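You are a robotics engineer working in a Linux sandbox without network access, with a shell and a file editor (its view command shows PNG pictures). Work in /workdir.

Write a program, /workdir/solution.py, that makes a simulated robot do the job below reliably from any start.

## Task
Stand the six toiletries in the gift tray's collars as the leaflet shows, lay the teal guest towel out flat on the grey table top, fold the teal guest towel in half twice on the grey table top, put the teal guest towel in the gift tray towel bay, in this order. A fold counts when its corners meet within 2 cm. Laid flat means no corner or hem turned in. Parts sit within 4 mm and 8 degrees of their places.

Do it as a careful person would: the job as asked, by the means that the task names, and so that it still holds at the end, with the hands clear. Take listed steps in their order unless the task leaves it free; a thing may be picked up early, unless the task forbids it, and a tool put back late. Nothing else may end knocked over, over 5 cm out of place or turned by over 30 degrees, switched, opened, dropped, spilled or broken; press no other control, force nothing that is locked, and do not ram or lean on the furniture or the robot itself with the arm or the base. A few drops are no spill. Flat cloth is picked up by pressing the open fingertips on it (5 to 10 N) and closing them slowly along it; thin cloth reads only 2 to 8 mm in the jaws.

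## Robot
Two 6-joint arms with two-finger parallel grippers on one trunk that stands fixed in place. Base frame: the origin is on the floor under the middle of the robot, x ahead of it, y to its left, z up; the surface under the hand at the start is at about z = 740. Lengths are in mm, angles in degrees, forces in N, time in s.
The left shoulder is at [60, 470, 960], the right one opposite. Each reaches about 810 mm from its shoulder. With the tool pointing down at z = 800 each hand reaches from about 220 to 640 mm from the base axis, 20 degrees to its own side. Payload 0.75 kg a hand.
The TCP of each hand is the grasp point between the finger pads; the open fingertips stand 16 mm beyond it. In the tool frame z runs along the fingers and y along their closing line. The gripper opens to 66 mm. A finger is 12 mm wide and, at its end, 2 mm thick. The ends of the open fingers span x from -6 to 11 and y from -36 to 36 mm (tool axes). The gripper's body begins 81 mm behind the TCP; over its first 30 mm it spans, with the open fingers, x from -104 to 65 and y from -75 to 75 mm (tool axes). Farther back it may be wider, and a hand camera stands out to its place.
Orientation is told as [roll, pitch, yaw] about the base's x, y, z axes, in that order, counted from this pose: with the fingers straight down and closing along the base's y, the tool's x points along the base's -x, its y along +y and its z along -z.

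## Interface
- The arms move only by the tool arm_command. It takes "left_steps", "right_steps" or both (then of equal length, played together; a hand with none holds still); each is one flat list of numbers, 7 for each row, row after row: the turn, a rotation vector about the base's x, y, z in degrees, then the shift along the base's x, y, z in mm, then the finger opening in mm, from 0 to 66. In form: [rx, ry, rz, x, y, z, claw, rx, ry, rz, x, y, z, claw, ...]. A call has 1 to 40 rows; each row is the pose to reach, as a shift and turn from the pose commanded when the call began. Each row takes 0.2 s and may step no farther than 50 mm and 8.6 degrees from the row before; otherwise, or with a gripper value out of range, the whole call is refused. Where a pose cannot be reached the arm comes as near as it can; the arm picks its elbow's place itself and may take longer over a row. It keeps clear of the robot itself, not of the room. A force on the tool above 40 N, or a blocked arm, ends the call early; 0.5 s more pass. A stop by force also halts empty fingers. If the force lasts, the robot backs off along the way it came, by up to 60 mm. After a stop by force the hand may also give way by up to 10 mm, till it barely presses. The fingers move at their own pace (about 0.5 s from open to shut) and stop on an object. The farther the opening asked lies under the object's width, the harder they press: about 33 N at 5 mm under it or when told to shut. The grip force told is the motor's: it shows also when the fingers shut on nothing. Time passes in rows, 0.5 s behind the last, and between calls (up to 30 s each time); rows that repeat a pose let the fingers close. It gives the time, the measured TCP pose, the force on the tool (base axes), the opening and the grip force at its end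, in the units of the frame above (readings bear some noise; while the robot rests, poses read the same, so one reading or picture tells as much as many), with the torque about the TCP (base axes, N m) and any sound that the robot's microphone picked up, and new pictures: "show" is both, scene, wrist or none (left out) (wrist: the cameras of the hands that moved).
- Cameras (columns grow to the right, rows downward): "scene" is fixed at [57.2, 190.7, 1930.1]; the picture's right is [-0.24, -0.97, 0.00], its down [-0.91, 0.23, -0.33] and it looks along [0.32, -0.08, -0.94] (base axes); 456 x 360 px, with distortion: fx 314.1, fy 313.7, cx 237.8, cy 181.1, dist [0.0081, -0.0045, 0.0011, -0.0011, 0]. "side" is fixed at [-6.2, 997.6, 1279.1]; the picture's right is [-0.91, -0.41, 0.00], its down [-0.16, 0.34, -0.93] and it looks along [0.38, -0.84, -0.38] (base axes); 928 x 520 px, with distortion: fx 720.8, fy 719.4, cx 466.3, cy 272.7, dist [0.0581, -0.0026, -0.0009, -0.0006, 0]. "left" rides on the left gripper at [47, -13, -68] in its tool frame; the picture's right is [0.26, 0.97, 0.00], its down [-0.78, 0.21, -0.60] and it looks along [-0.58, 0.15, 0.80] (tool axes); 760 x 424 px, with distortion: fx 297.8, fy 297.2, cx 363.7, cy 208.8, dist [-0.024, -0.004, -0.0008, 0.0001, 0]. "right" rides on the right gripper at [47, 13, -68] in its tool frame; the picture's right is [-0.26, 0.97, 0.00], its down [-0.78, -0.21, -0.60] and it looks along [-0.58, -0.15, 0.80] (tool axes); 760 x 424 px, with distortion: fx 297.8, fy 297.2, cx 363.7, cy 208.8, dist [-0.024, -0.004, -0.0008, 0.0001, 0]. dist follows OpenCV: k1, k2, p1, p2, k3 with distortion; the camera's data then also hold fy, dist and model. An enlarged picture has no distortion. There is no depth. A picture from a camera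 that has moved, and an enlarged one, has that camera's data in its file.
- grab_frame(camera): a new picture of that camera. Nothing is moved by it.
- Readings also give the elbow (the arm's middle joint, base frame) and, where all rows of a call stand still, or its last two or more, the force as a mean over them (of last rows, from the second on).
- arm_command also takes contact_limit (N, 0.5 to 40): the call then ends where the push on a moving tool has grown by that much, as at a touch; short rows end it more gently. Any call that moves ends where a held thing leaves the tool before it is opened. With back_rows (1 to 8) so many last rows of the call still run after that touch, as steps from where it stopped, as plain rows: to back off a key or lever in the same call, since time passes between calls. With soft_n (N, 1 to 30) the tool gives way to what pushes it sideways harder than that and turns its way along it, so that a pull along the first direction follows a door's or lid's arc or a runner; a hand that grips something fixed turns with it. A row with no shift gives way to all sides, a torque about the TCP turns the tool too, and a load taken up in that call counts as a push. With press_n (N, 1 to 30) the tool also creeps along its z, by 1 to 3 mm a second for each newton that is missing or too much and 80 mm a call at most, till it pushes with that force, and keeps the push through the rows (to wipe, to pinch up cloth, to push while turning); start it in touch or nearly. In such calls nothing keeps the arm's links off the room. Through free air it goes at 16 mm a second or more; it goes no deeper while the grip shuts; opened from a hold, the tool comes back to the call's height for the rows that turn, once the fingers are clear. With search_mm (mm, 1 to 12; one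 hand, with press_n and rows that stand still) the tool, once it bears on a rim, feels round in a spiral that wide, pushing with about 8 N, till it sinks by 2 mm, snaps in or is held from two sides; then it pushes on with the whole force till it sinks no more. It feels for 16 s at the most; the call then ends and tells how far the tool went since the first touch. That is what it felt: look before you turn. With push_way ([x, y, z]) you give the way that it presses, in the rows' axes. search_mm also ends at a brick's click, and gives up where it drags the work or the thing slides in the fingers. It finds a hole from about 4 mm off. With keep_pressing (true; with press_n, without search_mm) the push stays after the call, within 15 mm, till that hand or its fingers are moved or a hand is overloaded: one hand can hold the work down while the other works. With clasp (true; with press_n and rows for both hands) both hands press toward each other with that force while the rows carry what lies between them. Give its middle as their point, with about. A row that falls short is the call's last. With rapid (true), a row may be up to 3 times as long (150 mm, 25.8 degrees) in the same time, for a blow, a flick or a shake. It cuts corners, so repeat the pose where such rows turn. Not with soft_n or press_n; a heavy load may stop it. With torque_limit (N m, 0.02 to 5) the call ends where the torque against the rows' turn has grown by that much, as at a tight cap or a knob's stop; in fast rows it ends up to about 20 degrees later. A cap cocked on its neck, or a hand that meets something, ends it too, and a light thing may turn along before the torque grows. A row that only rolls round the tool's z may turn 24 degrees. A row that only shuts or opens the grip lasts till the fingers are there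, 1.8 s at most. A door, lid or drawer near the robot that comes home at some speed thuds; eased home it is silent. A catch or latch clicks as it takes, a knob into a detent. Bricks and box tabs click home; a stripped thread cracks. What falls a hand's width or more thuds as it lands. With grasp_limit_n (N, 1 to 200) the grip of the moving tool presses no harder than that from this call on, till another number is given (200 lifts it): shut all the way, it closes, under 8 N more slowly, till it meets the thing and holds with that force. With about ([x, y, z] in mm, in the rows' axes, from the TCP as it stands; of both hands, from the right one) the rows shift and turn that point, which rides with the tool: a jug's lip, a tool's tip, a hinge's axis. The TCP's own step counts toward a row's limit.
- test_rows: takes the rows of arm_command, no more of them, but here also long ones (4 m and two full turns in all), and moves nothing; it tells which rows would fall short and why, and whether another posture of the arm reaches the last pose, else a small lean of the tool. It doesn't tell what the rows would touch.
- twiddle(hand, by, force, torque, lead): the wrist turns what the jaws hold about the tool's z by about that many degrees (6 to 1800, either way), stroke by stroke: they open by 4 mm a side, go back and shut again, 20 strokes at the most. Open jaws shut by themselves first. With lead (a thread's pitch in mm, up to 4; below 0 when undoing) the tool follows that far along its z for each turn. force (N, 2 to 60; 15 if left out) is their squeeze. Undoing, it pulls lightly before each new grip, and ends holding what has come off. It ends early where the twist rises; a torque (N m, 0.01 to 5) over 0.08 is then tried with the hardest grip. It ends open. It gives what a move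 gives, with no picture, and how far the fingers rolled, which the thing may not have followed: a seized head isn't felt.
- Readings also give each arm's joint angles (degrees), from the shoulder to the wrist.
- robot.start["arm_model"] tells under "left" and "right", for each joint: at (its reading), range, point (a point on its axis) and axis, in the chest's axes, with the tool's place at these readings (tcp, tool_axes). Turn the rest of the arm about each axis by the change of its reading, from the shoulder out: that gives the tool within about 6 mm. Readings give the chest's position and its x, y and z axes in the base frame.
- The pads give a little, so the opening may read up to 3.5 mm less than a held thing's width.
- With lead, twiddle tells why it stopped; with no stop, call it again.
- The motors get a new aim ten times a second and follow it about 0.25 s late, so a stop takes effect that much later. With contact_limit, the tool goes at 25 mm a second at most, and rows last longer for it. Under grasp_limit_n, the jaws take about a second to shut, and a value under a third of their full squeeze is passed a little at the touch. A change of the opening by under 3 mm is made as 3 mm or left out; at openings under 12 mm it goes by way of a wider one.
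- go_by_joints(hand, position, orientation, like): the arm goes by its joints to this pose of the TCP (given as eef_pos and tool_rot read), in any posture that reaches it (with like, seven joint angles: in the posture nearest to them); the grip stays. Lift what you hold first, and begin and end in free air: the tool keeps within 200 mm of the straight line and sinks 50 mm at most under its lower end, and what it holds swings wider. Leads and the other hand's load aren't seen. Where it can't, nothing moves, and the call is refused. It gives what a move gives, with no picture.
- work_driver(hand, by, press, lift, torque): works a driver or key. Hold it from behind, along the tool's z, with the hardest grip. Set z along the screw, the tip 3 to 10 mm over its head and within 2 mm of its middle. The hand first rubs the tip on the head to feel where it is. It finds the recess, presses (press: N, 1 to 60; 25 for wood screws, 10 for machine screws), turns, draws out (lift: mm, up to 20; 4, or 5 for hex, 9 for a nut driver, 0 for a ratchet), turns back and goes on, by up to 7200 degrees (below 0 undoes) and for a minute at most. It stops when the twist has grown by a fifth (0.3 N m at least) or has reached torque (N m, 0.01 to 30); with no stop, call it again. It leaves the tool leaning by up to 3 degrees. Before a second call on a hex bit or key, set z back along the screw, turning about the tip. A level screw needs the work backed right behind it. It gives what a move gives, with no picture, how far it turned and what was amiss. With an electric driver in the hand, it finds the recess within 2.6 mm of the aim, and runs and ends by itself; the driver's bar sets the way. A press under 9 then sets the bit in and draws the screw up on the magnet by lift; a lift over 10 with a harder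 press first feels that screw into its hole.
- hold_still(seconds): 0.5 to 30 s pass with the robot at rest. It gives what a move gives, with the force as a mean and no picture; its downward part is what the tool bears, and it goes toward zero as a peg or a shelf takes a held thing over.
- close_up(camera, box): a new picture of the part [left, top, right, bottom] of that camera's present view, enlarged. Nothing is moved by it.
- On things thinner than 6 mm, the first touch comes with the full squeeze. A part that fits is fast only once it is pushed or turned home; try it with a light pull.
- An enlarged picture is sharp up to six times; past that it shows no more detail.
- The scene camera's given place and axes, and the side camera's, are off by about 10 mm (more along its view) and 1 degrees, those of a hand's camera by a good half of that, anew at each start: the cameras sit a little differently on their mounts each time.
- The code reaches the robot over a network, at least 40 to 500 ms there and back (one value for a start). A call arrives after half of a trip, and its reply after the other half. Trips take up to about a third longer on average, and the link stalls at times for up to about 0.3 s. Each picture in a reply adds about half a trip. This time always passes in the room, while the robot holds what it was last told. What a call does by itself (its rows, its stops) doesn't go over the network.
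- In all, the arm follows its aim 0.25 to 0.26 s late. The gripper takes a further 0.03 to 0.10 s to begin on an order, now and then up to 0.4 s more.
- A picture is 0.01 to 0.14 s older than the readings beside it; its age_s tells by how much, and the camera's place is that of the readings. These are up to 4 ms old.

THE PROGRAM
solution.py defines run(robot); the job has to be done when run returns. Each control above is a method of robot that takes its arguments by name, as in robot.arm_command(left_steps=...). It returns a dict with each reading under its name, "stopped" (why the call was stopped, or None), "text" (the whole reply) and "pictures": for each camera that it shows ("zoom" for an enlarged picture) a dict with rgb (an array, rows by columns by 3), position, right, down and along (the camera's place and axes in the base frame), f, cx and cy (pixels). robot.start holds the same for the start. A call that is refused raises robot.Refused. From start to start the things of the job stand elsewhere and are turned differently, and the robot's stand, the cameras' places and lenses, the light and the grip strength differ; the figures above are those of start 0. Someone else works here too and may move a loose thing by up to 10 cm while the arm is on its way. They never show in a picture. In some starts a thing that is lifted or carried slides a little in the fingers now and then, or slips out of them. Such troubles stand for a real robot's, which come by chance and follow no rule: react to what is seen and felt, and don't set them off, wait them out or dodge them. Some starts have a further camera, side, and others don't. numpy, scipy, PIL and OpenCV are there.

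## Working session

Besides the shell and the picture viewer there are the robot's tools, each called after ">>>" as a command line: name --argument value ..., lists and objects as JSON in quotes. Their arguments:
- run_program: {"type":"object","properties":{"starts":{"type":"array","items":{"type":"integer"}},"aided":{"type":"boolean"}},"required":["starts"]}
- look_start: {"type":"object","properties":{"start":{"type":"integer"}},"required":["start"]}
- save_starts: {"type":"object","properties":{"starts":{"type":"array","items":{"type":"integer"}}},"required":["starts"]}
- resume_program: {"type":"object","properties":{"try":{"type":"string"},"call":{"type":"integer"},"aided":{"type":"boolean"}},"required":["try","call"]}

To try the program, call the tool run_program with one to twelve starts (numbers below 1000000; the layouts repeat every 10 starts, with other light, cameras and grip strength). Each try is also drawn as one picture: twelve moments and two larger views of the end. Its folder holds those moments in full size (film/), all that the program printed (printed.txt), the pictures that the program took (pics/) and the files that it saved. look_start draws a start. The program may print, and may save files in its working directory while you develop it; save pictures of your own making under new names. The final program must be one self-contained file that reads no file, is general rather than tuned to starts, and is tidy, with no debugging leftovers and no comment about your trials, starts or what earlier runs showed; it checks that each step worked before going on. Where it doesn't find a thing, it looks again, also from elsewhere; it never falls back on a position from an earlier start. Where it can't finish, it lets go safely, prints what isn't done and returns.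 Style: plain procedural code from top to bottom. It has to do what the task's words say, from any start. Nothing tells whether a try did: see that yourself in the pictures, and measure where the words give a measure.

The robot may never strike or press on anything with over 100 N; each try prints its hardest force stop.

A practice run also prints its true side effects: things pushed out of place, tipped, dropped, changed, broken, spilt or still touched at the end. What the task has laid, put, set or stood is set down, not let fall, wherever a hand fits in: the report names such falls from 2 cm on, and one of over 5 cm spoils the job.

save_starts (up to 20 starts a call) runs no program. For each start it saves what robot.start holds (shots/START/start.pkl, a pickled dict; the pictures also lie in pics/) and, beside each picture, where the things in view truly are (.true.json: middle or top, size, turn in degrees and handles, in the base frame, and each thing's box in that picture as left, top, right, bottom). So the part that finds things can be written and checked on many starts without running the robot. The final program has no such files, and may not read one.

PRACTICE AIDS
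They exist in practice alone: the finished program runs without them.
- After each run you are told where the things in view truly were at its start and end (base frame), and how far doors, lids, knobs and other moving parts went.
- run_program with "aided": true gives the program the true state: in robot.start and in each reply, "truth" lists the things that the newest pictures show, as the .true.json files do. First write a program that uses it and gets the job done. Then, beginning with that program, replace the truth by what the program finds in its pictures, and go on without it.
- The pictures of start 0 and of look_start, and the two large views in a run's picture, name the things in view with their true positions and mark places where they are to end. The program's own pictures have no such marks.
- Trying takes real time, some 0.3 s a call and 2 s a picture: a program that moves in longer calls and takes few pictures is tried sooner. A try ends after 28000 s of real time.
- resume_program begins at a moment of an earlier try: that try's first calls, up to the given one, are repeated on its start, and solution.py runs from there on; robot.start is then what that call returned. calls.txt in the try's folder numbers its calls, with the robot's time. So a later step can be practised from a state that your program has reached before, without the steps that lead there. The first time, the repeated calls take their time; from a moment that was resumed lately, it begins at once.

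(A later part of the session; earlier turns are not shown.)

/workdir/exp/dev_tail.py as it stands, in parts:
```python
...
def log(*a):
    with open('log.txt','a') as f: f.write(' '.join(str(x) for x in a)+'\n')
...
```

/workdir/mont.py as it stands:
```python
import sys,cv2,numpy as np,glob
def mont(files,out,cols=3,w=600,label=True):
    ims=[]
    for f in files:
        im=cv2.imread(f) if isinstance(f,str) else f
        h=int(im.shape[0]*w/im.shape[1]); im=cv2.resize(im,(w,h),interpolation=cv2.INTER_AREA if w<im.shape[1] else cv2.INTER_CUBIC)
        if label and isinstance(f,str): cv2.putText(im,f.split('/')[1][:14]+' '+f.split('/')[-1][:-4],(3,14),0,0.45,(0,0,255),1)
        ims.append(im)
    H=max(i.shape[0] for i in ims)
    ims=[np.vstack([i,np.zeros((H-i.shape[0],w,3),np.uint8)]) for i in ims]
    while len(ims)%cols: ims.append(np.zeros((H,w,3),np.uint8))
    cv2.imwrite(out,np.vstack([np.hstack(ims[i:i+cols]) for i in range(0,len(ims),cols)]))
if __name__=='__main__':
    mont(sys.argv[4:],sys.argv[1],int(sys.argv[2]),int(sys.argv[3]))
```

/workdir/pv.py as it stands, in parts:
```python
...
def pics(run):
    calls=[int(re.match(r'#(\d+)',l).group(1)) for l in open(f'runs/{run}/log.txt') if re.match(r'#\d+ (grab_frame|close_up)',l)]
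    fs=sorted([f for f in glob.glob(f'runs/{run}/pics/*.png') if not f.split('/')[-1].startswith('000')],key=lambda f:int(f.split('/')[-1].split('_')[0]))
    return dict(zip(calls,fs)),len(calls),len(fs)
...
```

View /workdir/runs/073_start31/film.png

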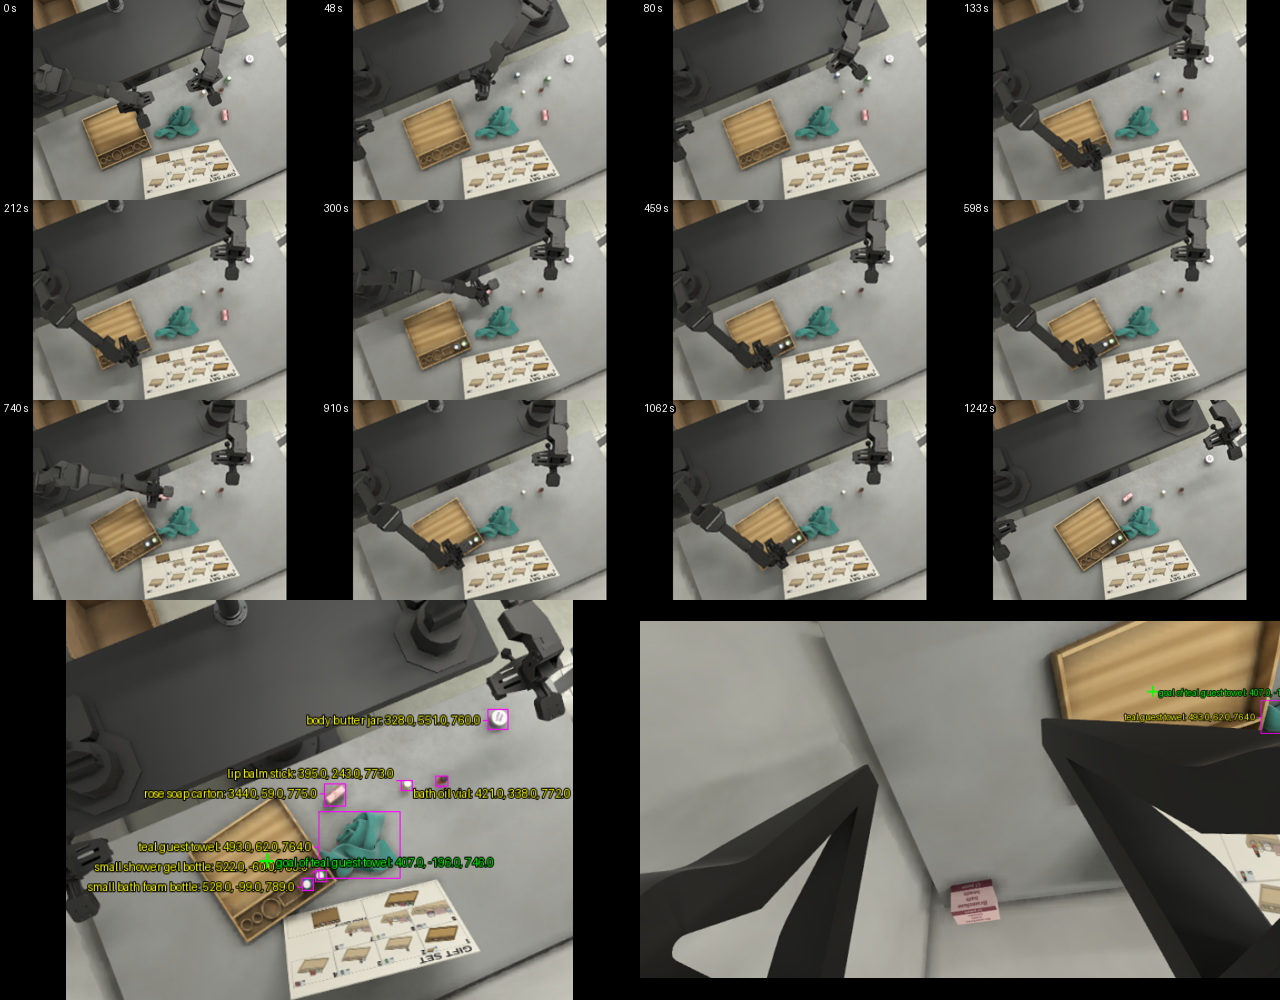

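```bash
cd /workdir && cat pv.py; sed -n 38,61p runs/073_start31/log.txt | grep -v '^#' | cut -c1-200; ls runs/073_start31/pics | grep png | sed -n 60,100p | tr '\n' ' '; ls runs/073_start31/film; grep -n "COLLARS\b\|COLLAR_RIM\|TRAY_FLOOR" src/c_tray.py | head; sed -n 1,60p src/c_tray.py
```

```text
import sys,glob,re,cv2,numpy as np
from mont import mont
def pics(run):
    calls=[int(re.match(r'#(\d+)',l).group(1)) for l in open(f'runs/{run}/log.txt') if re.match(r'#\d+ (grab_frame|close_up)',l)]
    fs=sorted([f for f in glob.glob(f'runs/{run}/pics/*.png') if not f.split('/')[-1].startswith('000')],key=lambda f:int(f.split('/')[-1].split('_')[0]))
    return dict(zip(calls,fs)),len(calls),len(fs)
if __name__=='__main__':
    run=sys.argv[3]; P,a,b=pics(run); print(a,b)
    ims=[]
    for n in sys.argv[4:]:
        im=cv2.imread(P[int(n)]); cv2.putText(im,n,(5,30),0,1,(0,255,255),2); ims.append(im)
    mont(ims,'v/a.png',int(sys.argv[1]),int(sys.argv[2]))
tray [ 409.2 -260.2  740. ] [ 413. -260.  755.  -90.    0.]
left [ 0.6  0.3 -0.3 -0.8  2.7 -0.8] [-0.3 -0.4 -0.1]
right [-0.1 -0.1  0.1 -0.   1.1  2.8] [-0.2  0.4  0.1]
COLLAR {'shower gel': 'shower gel', 'bath foam': 'bath foam', 'soap': 'soap', 'body butter': 'body butter', 'lip balm': 'lip balm', 'bath oil': 'bath oil'} 56
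192_zoom.png 194_zoom.png 198_left.png 200_left.png 204_left.png 212_left.png 215_zoom.png 217_zoom.png 221_right.png 223_right.png 226_right.png 236_left.png 238_zoom.png 241_right.png 244_right.png 247_right.png 249_right.png 259_right.png 261_right.png 269_right.png 272_right.png 274_right.png 284_right.png 286_right.png 299_right.png 301_right.png 303_right.png 306_right.png 314_right.png 316_right.png 318_right.png 329_right.png 338_left.png 340_zoom.png 344_right.png 346_right.png 349_right.png 351_right.png 360_right.png 362_right.png 372_right.png 00_0s.png
01_48s.png
02_80s.png
03_133s.png
04_212s.png
05_300s.png
06_459s.png
07_598s.png
08_740s.png
09_910s.png
10_1062s.png
11_1242s.png
6:TRAY_HALF, TRAY_WALL, TRAY_RIM, TRAY_FLOOR, DIVIDER = 140.0, 6.0, 30.0, 6.0, 66.5
7:BAY, COLLAR_ROW, COLLAR_RIM, COLLAR_WALL = -35.0, 101.5, 24.5, 3.5
8:COLLARS = {  # the place along the row, and the half sizes inside
28:    place, *half = COLLARS[name]
32:            edges.append(frame_edges(middle, half[0] + wider, half[1] + wider, COLLAR_RIM, sign, 3))
35:            edges.append((middle + ring(half[0] + wider, COLLAR_RIM, int(2 * half[0])), np.cross(outward, Z), sign * outward))
51:    tops = joined([wall_edges()] + [collar_edges(name) for name in COLLARS])


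# ---------------------------------------------------------------- the tray

WOOD = 35
TRAY_HALF, TRAY_WALL, TRAY_RIM, TRAY_FLOOR, DIVIDER = 140.0, 6.0, 30.0, 6.0, 66.5
BAY, COLLAR_ROW, COLLAR_RIM, COLLAR_WALL = -35.0, 101.5, 24.5, 3.5
COLLARS = {  # the place along the row, and the half sizes inside
    "shower gel": (112, 15.5), "bath foam": (72, 15.5), "soap": (19, 13.5, 27.5),
    "body butter": (-41, 22.5), "lip balm": (-83.5, 10.5), "bath oil": (-115.5, 12.5)}


def tray_points(margin=0.0):
    half = TRAY_HALF + margin
    return placed(S["tray"], block((-half, half), (-half, half), (0, TRAY_RIM)))


def frame_edges(middle, half_x, half_y, z, sign, spacing):
    """The four sides of a level rectangle, facing outward (sign 1) or inward (sign -1)."""
    corners = middle + np.array([[half_x, half_y, z], [-half_x, half_y, z],
                                 [-half_x, -half_y, z], [half_x, -half_y, z]])
    return joined([line_edges(a, b, sign * np.cross(unit(b - a), Z), spacing)
                   for a, b in zip(corners, np.roll(corners, -1, axis=0))])


def collar_edges(name):
    """Both borders of a collar's bright top."""
    place, *half = COLLARS[name]
    middle, edges = np.array([COLLAR_ROW, place, 0]), []
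    for sign, wider in ((-1, 0), (1, COLLAR_WALL)):
        if len(half) == 2:
            edges.append(frame_edges(middle, half[0] + wider, half[1] + wider, COLLAR_RIM, sign, 3))
        else:
            outward = ring(1, 0, int(2 * half[0]))
            edges.append((middle + ring(half[0] + wider, COLLAR_RIM, int(2 * half[0])), np.cross(outward, Z), sign * outward))
    return joined(edges)


def wall_edges():
    """The inner borders of the walls' bright tops."""
    inside, half_wall = TRAY_HALF - TRAY_WALL, TRAY_WALL / 2
    return joined([frame_edges(X * (a + b) / 2, (b - a) / 2, inside, TRAY_RIM, -1, 5)
                   for a, b in ((-inside, DIVIDER - half_wall), (DIVIDER + half_wall, inside))])


def fit_tray(view, guess, doubt, hidden=False):
    """The tray's pose as this view has it, from a guess that may be off by doubt mm."""
    blind = np.where(behind_fingers(view) | hidden, np.nan, 0).astype(np.float32)
    wood, light = tint(view["rgb"], WOOD, 0.8) + blind, brightness(view["rgb"]) + blind
    box = block((-TRAY_HALF, TRAY_HALF), (-TRAY_HALF, TRAY_HALF), (0, TRAY_RIM))
    tops = joined([wall_edges()] + [collar_edges(name) for name in COLLARS])
    wooden = np.minimum(wood, 0.06)
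    reaches = [r for r in (60, 45, 30, 20, 12, 8, 5, 3) if r <= doubt]
    pose, _, _ = fit_edges(view, guess, lambda pose: [(wooden, 0.02, *silhouette(view, pose, box, 4))],
                           reaches, [doubt / 40] * 3 + [doubt / 2, doubt / 2, doubt / 8])
    return fit_edges(view, pose, lambda pose: [(np.minimum(wood, 0.12), 0.025, *silhouette(view, pose, box, 4)),
                                               (light, 0.06, *tops)], (3, 3, 2, 1.5, 1)[0 if doubt else 2:], [0.5] * 3 + [5] * 3)


def search_tray(view):
```

```bash
cd /workdir && python3 pv.py 3 680 073_start31 205 208 210 213 215 224 226 236 238
```

```text
207 207
```

View /workdir/v/a.png

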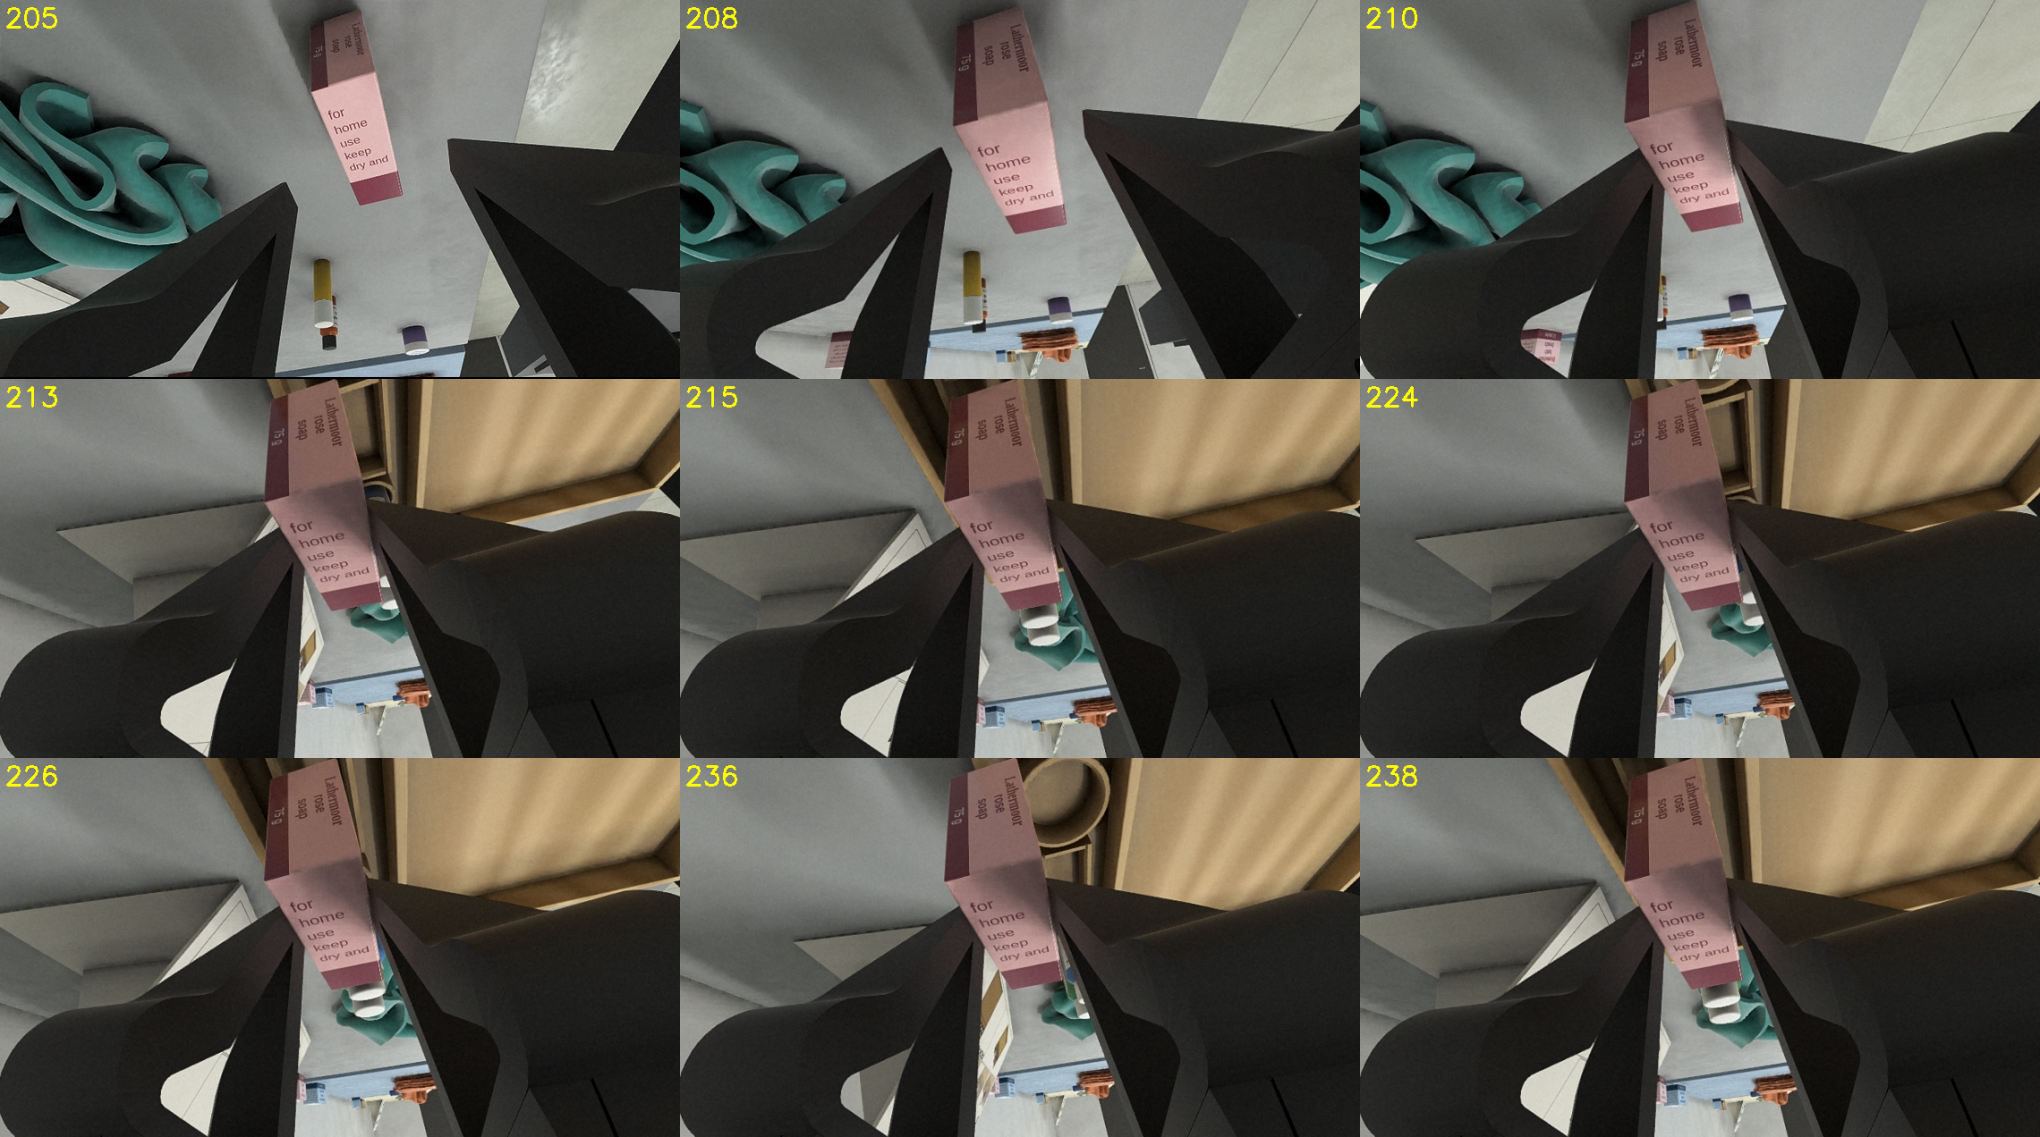

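```bash
cd /workdir && for s in 30 32 35; do sed -n '/===== soap/,/===== body/p' runs/073_start$s/log.txt | grep -E 'grab_frame right|close_up right' | cut -c1-70 | tail -7; done; python3 - <<'E'
import pv,cv2
from mont import mont
import re
ims=[]
for s in (30,32,35):
    run=f'073_start{s}'; P,a,b=pv.pics(run)
    L=open(f'runs/{run}/log.txt').read(); L=L[L.index('===== soap'):L.index('===== body')]
    n=[int(x) for x in re.findall(r'#(\d+) (?:grab_frame|close_up) right',L)]
    for k in (n[-6],n[-4],n[-3]):
        im=cv2.imread(P[k]); cv2.putText(im,f'{s} {k}',(5,30),0,1,(0,255,255),2); ims.append(im)
mont(ims,'v/a.png',3,680)
E
```

```text
#171 grab_frame right look<look_<pick<w<pack
#174 grab_frame right look<look_<sight_collar<insert<pack
#176 grab_frame right look<look_<insert<pack<w
#182 grab_frame right look<look_<sight_collar<insert<pack
#184 grab_frame right look<look_<insert<pack<w
#198 grab_frame right look<look_<check_collars<w<pack
#199 close_up right look<look_<check_collars<w<pack
#176 grab_frame right look<look_<insert<pack<w
#181 grab_frame right look<look_<sight_collar<insert<pack
#183 grab_frame right look<look_<insert<pack<w
#191 grab_frame right look<look_<sight_collar<insert<pack
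#193 grab_frame right look<look_<insert<pack<w
#212 grab_frame right look<look_<check_collars<w<pack
#213 close_up right look<look_<check_collars<w<pack
#158 close_up right look<look_<examine<approach<pick
#162 grab_frame right look<look_<pick<w<pack
#164 grab_frame right look<look_<pick<w<pack
#167 grab_frame right look<look_<sight_collar<insert<pack
#169 grab_frame right look<look_<insert<pack<w
#178 grab_frame right look<look_<check_collars<w<pack
#179 close_up right look<look_<check_collars<w<pack
```

View /workdir/v/a.png

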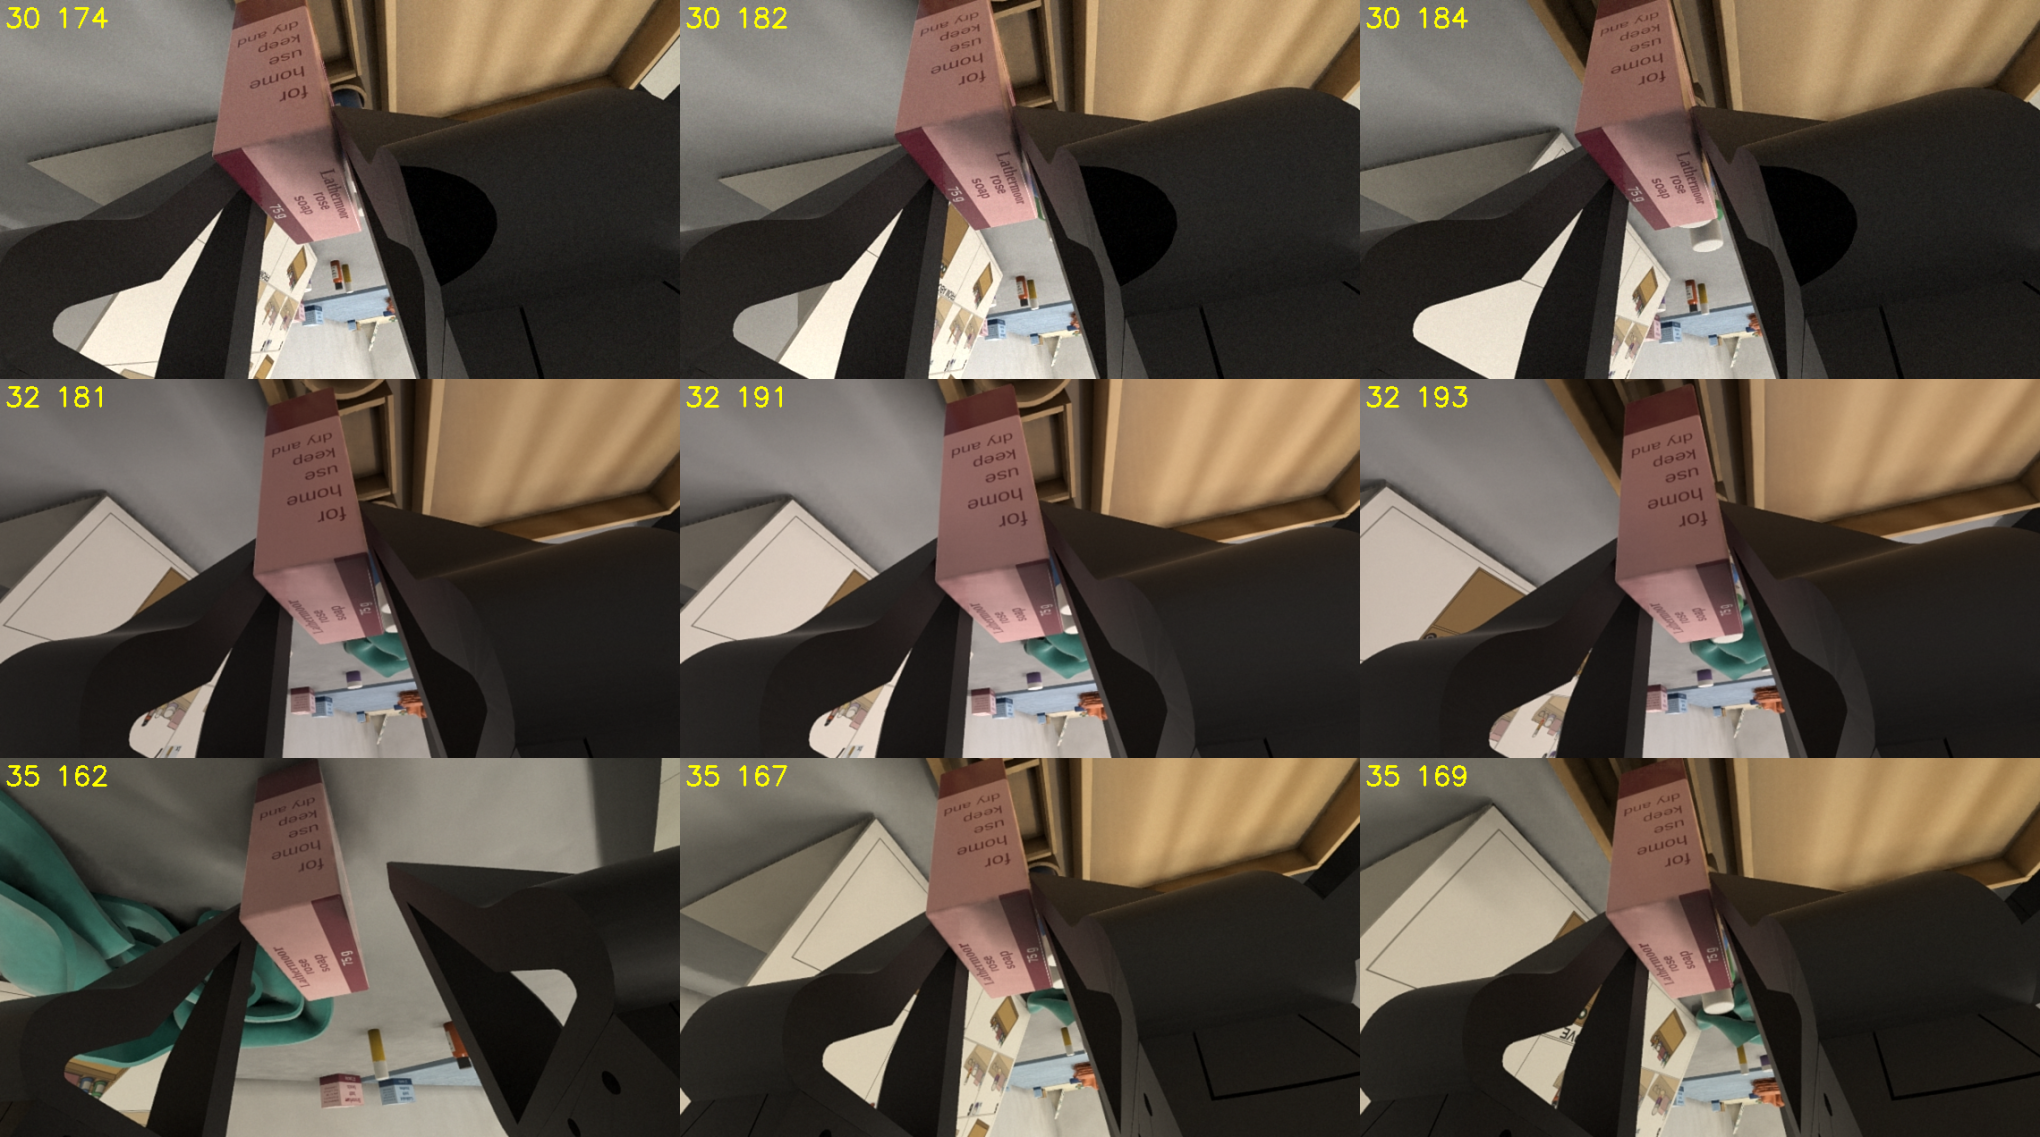

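```bash
cd /workdir && sed -n '/===== soap/,$p' runs/073_start31/log.txt | cut -c1-150 | sed -n 1,20p; sed -n '/===== soap/,$p' runs/073_start31/log.txt | grep -E 'set_claws|Give' | cut -c1-130 | sed -n 1,40p;  python3 pv.py 4 510 073_start31 $(sed -n '/===== soap/,$p' runs/073_start31/log.txt | grep -E '^#[0-9]+ (grab_frame|close_up)' | cut -d' ' -f1 | tr -d '#' | head -12)
```

```text
===== soap
MARK  160
#161 t=232 real=298 move<travel<park r n=10 [ 297.2 -486.9 1047.8] F=[ 0.3  0.8 -5. ] o=43.5 g=0.1    
#162 t=235 real=300 move<travel<approach l n=10 [543.7 295.  817.7] F=[-13.1   4.8  -0.2] o=50.5 g=0.0    
#163 close_up left look<look_<examine<approach<pick
#164 t=236 real=302 move<travel<approach l n=1 [536.  304.1 819.4] F=[14.5 -5.  -1.6] o=50.5 g=0.1    
#165 close_up left look<look_<examine<approach<pick
#166 t=237 real=304 move<settle<pick<w l n=1 [534.5 303.8 825.5] F=[15.4 -3.9 -1.6] o=50.5 g=0.0    
#167 t=239 real=305 move<pick<w l n=4 [543.8 298.7 776.1] F=[-12.5   5.5   3.1] o=50.5 g=0.1    
#168 grab_frame left look<look_<pick<w<pack
#169 t=241 real=308 set_claws<pick<w<pack l n=7 [545.4 297.5 775.1] F=[-6.8  3.   1.3] o=23.2 g=32.5    
#170 grab_frame left look<look_<pick<w<pack
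#171 t=242 real=311 move<pick<w l n=2 [542.8 298.4 803.5] F=[-1.4  1.5 -6.8] o=23.2 g=33.2    
#172 t=251 real=325 move<travel<carry l n=20 [308.4 -21.1 809. ] F=[ 0.8 -2.7  2.2] o=23.2 g=32.3    
#173 grab_frame left look<look_<set_down<pack<w
#174 t=254 real=330 move<set_down<pack l n=4 [311.5 -21.  792.6] F=[-6.4 12.6  0.6] o=23.2 g=32.9    
#175 t=255 real=331 move<set_down<pack l n=2 [310.9 -19.5 785.7] F=[-6.8 14.2  1.6] o=23.2 g=32.4    
#176 t=256 real=332 move<set_down<pack l n=2 [309.8 -21.5 776.7] F=[-6.7 15.8  1.7] o=23.2 g=32.6    
#177 t=257 real=333 move<set_down<pack l n=2 [310.3 -23.  776.2] F=[ 4.7 -8.1 12.6] o=23.2 g=33.3    
#178 t=259 real=335 set_claws<let_go<set_down<pack l n=4 [308.7 -20.8 768.5] F=[ 0.5 -0.9  2.1] o=40.1 g=0.1    
#169 t=241 real=308 set_claws<pick<w<pack l n=7 [545.4 297.5 775.1] F=[-6.8  3.   1.3] o=23.2 g=32.5    
#178 t=259 real=335 set_claws<let_go<set_down<pack l n=4 [308.7 -20.8 768.5] F=[ 0.5 -0.9  2.1] o=40.1 g=0.1    
#190 t=275 real=353 set_claws<pick<w<pack r n=7 [314.5 -21.7 777.6] F=[ 6.5 16.   3.6] o=23.2 g=32.7    
#200 t=290 real=374 set_claws<let_go<set_down<pack r n=4 [311.6  65.5 778.7] F=[-4.1 -5.6  3.3] o=40.1 g=0.0    
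#209 t=300 real=385 set_claws<pick<w<pack r n=7 [311.9  61.8 777.7] F=[-3.1 -8.4  3.3] o=23.2 g=32.8    
#296 t=409 real=531 set_claws<let_go<set_down<insert r n=4 [320.6 -29.2 782.3] F=[-2.3 -0.8  1.8] o=40.1 g=0.1    
#305 t=418 real=541 set_claws<pick<w<pack r n=7 [321.5 -26.8 773.3] F=[-3.5 -5.9  4.4] o=23.4 g=32.9    
#400 t=537 real=721 set_claws<let_go<set_down<insert r n=4 [387.9  -8.5 777.9] F=[-5.  -9.2  3.1] o=40.5 g=0.0    
#409 t=546 real=734 set_claws<pick<w<pack r n=7 [388.  -11.7 778.9] F=[-5.2 -6.   1.8] o=23.2 g=32.6    
#522 t=684 real=997 set_claws<let_go<set_down<insert r n=4 [331.8 -10.8 793.3] F=[-4.5 -9.3  2.6] o=40.1 g=0.1    
#531 t=693 real=1010 set_claws<pick<w<pack r n=7 [329.1 -14.9 775.9] F=[-4.9 -9.2  2.6] o=23.2 g=32.7    
#570 t=749 real=1115 set_claws<let_go<set_down<insert r n=4 [330.6  30.4 784.9] F=[-0.7  3.   2.5] o=40.1 g=0.1    
#579 t=757 real=1127 set_claws<pick<w<pack r n=7 [334.1  28.8 777.8] F=[-3.9 -6.9  2.3] o=23.2 g=32.8    
#686 t=889 real=1376 set_claws<let_go<set_down<insert r n=4 [333.5  14.  779.6] F=[-1.5 -4.6  1.5] o=40.1 g=0.0    
#695 t=898 real=1389 set_claws<pick<w<pack r n=7 [336.1  14.  776.7] F=[ -6.6 -10.1   2.1] o=23.2 g=32.8    
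#781 t=1011 real=1617 set_claws<let_go<set_down<insert r n=4 [334.7  31.6 780.9] F=[-1.7 -6.2  3.2] o=40.1 g=0.1    
#789 t=1019 real=1629 set_claws<pick<w<pack r n=7 [338.   32.9 778.7] F=[-4.6 -6.9  2.4] o=23.2 g=32.8    
#893 t=1153 real=1886 set_claws<let_go<set_down<insert r n=4 [341.3  33.4 781.9] F=[1.3 3.  2.6] o=40.3 g=0.1    
#901 t=1161 real=1899 set_claws<pick<w<pack r n=7 [341.8  30.5 778.2] F=[-5.1 -8.   3. ] o=23.2 g=32.5    
#904 t=1165 real=1904 set_claws<still_holding<pick<w r n=2 [341.4  29.7 811.4] F=[-2.4 -4.6 -0.5] o=65.9 g=0.1    
#918 t=1182 real=1925 set_claws<pick<w<pack r n=7 [334.3  24.  759.2] F=[-5.3 -8.7  2.4] o=23.2 g=32.5    
#928 t=1197 real=1948 set_claws<let_go<set_down<pack r n=4 [341.7  25.4 758.6] F=[ -6.6 -10.3   2.5] o=40.1 g=0.1    
#938 t=1213 real=1967 set_claws<pick<w<pack r n=7 [341.7  25.5 762.7] F=[-8.2 -9.1  3.4] o=23.2 g=32.7    
#948 t=1233 real=1993 set_claws<let_go<set_down<pack r n=4 [339.9  62.  787. ] F=[-7.4 -6.1  4.1] o=40.7 g=0.1    
#950 t=1235 real=1995 set_claws<stand_clear l n=2 [ 324.9  331.5 1070. ] F=[ 2.4 -1.2  1. ] o=65.9 g=0.1 r n=2 [346.   31.9 815.8]
207 207
```

View /workdir/v/a.png

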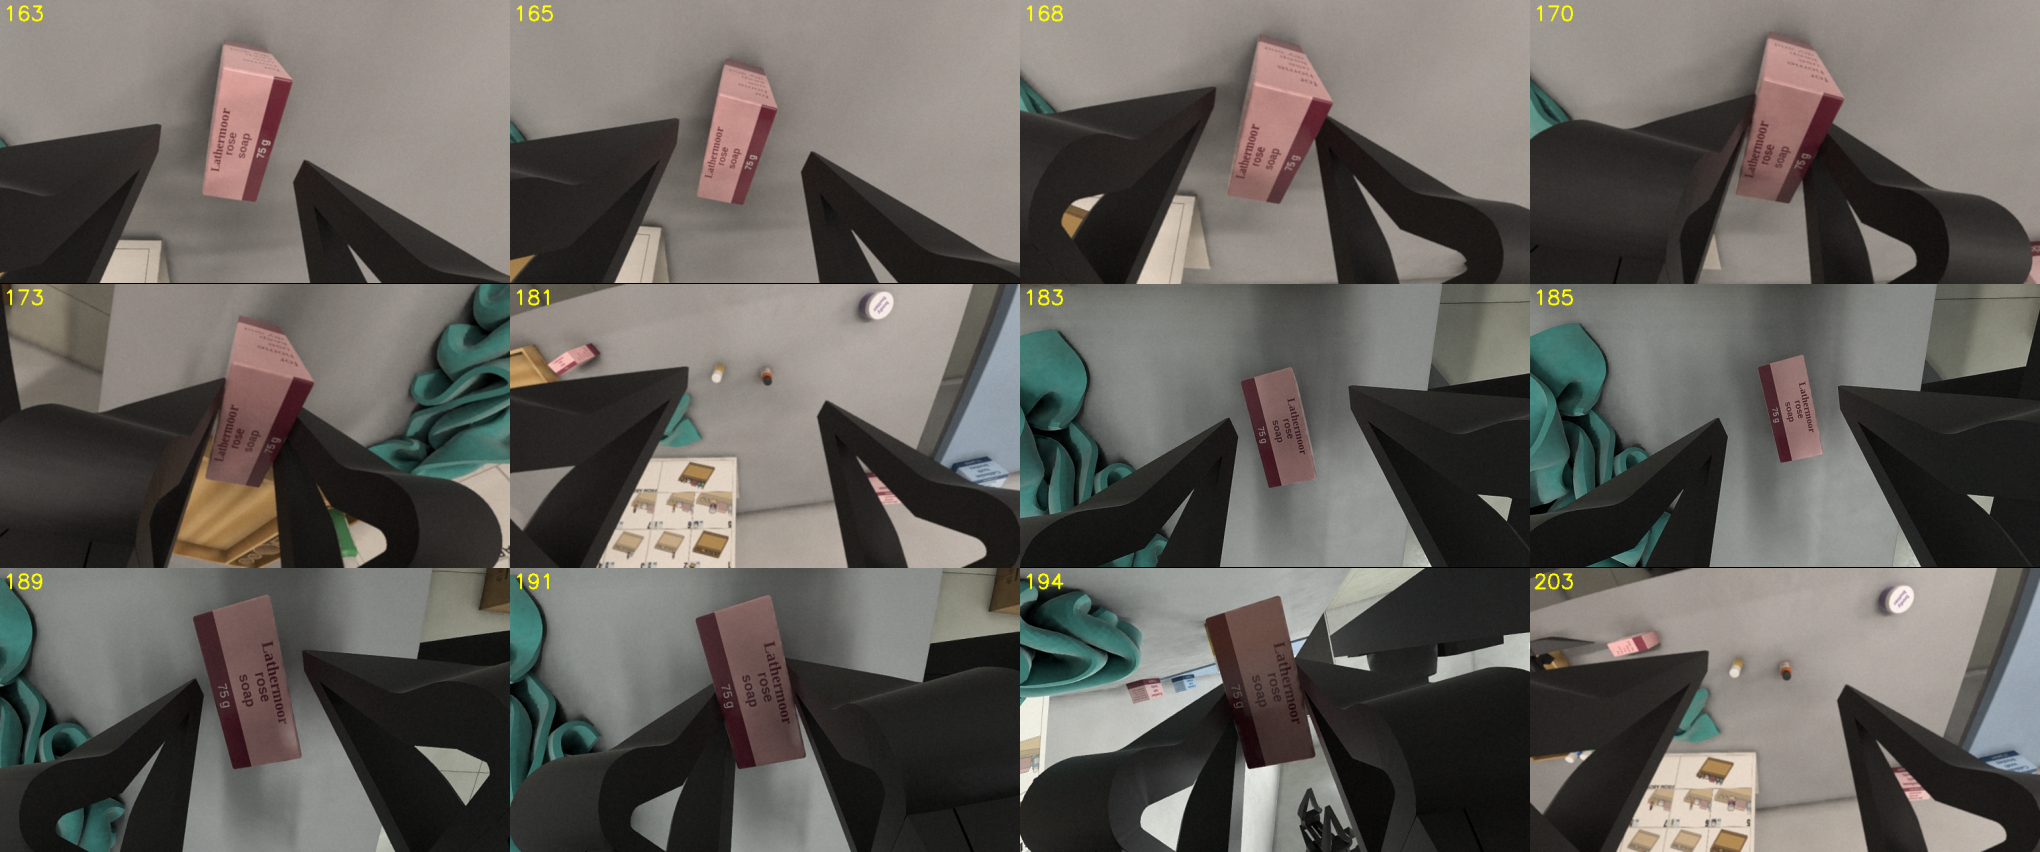

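```bash
cd /workdir && ls && wc -l src/*.py && cat mk.py && ls exp && free -m
```

```text
__pycache__
an1.py
an2.py
an3.py
an4.py
cal0.py
chk.py
counter
dev.py
exp
kin.py
kv.py
lastpic.py
lg.sh
mk.py
mkp.sh
mkq.sh
mock.py
mont.py
pics
pv.py
res.sh
runs
shots
solution.py
src
st.py
start0
sub.py
sv.py
sv2.py
sv3.py
t1.py
t10.py
t11.py
t12.py
t13.py
t14.py
t15.py
t16.py
t17.py
t18.py
t19.py
t2.py
t20.py
t21.py
t22.py
t23.py
t24.py
t25.py
t26.py
t27.py
t28.py
t29.py
t3.py
t30.py
t31.py
t32.py
t33.py
t34.py
t35.py
t36.py
t37.py
t38.py
t39.py
t4.py
t40.py
t41.py
t42.py
t43.py
t44.py
t45.py
t46.py
t47.py
t48.py
t49.py
t5.py
t50.py
t51.py
t52.py
t53.py
t54.py
t55.py
t56.py
t57.py
t58.py
t59.py
t6.py
t60.py
t7.py
t8.py
t9.py
tl.sh
v
vis0.py
   268 src/a_motion.py
   268 src/b_vision.py
   116 src/c_tray.py
   246 src/d_things.py
   114 src/e_room.py
   173 src/f_survey.py
   423 src/g_items.py
   112 src/h_cloth.py
   241 src/i_hold.py
   175 src/j_flat.py
   243 src/k_fold.py
    78 src/l_run.py
  2457 total
import sys,glob
src=''.join(open(f).read() for f in sorted(glob.glob('/workdir/src/[a-z]_*.py')))
if len(sys.argv)>1: src+=open('/workdir/exp/dev_tail.py').read()+''.join(open(f).read() for f in sys.argv[1:] if f!='-')
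compile(src,'solution.py','exec'); open('/workdir/solution.py','w').write(src); print(len(src.splitlines()),'lines')
a.py
ab.py
base.py
dev_tail.py
e1.py
e2.py
e3.py
e4.py
e5.py
e6.py
e7.py
e8.py
f1.py
h2.py
hf.py
old_fold.py
p1.py
prm.py
r1.py
r2.py
r3.py
w0.py
w1.py
w10.py
w11.py
w12.py
w13.py
w14.py
w15.py
w16.py
w17.py
w18.py
w19.py
w2.py
w3.py
w4.py
w5.py
w6.py
w7.py
w8.py
w9.py
wrun.py
               total        used        free      shared  buff/cache   available
Mem:            3984         359        3413          13         459        3624
Swap:              0           0           0
```

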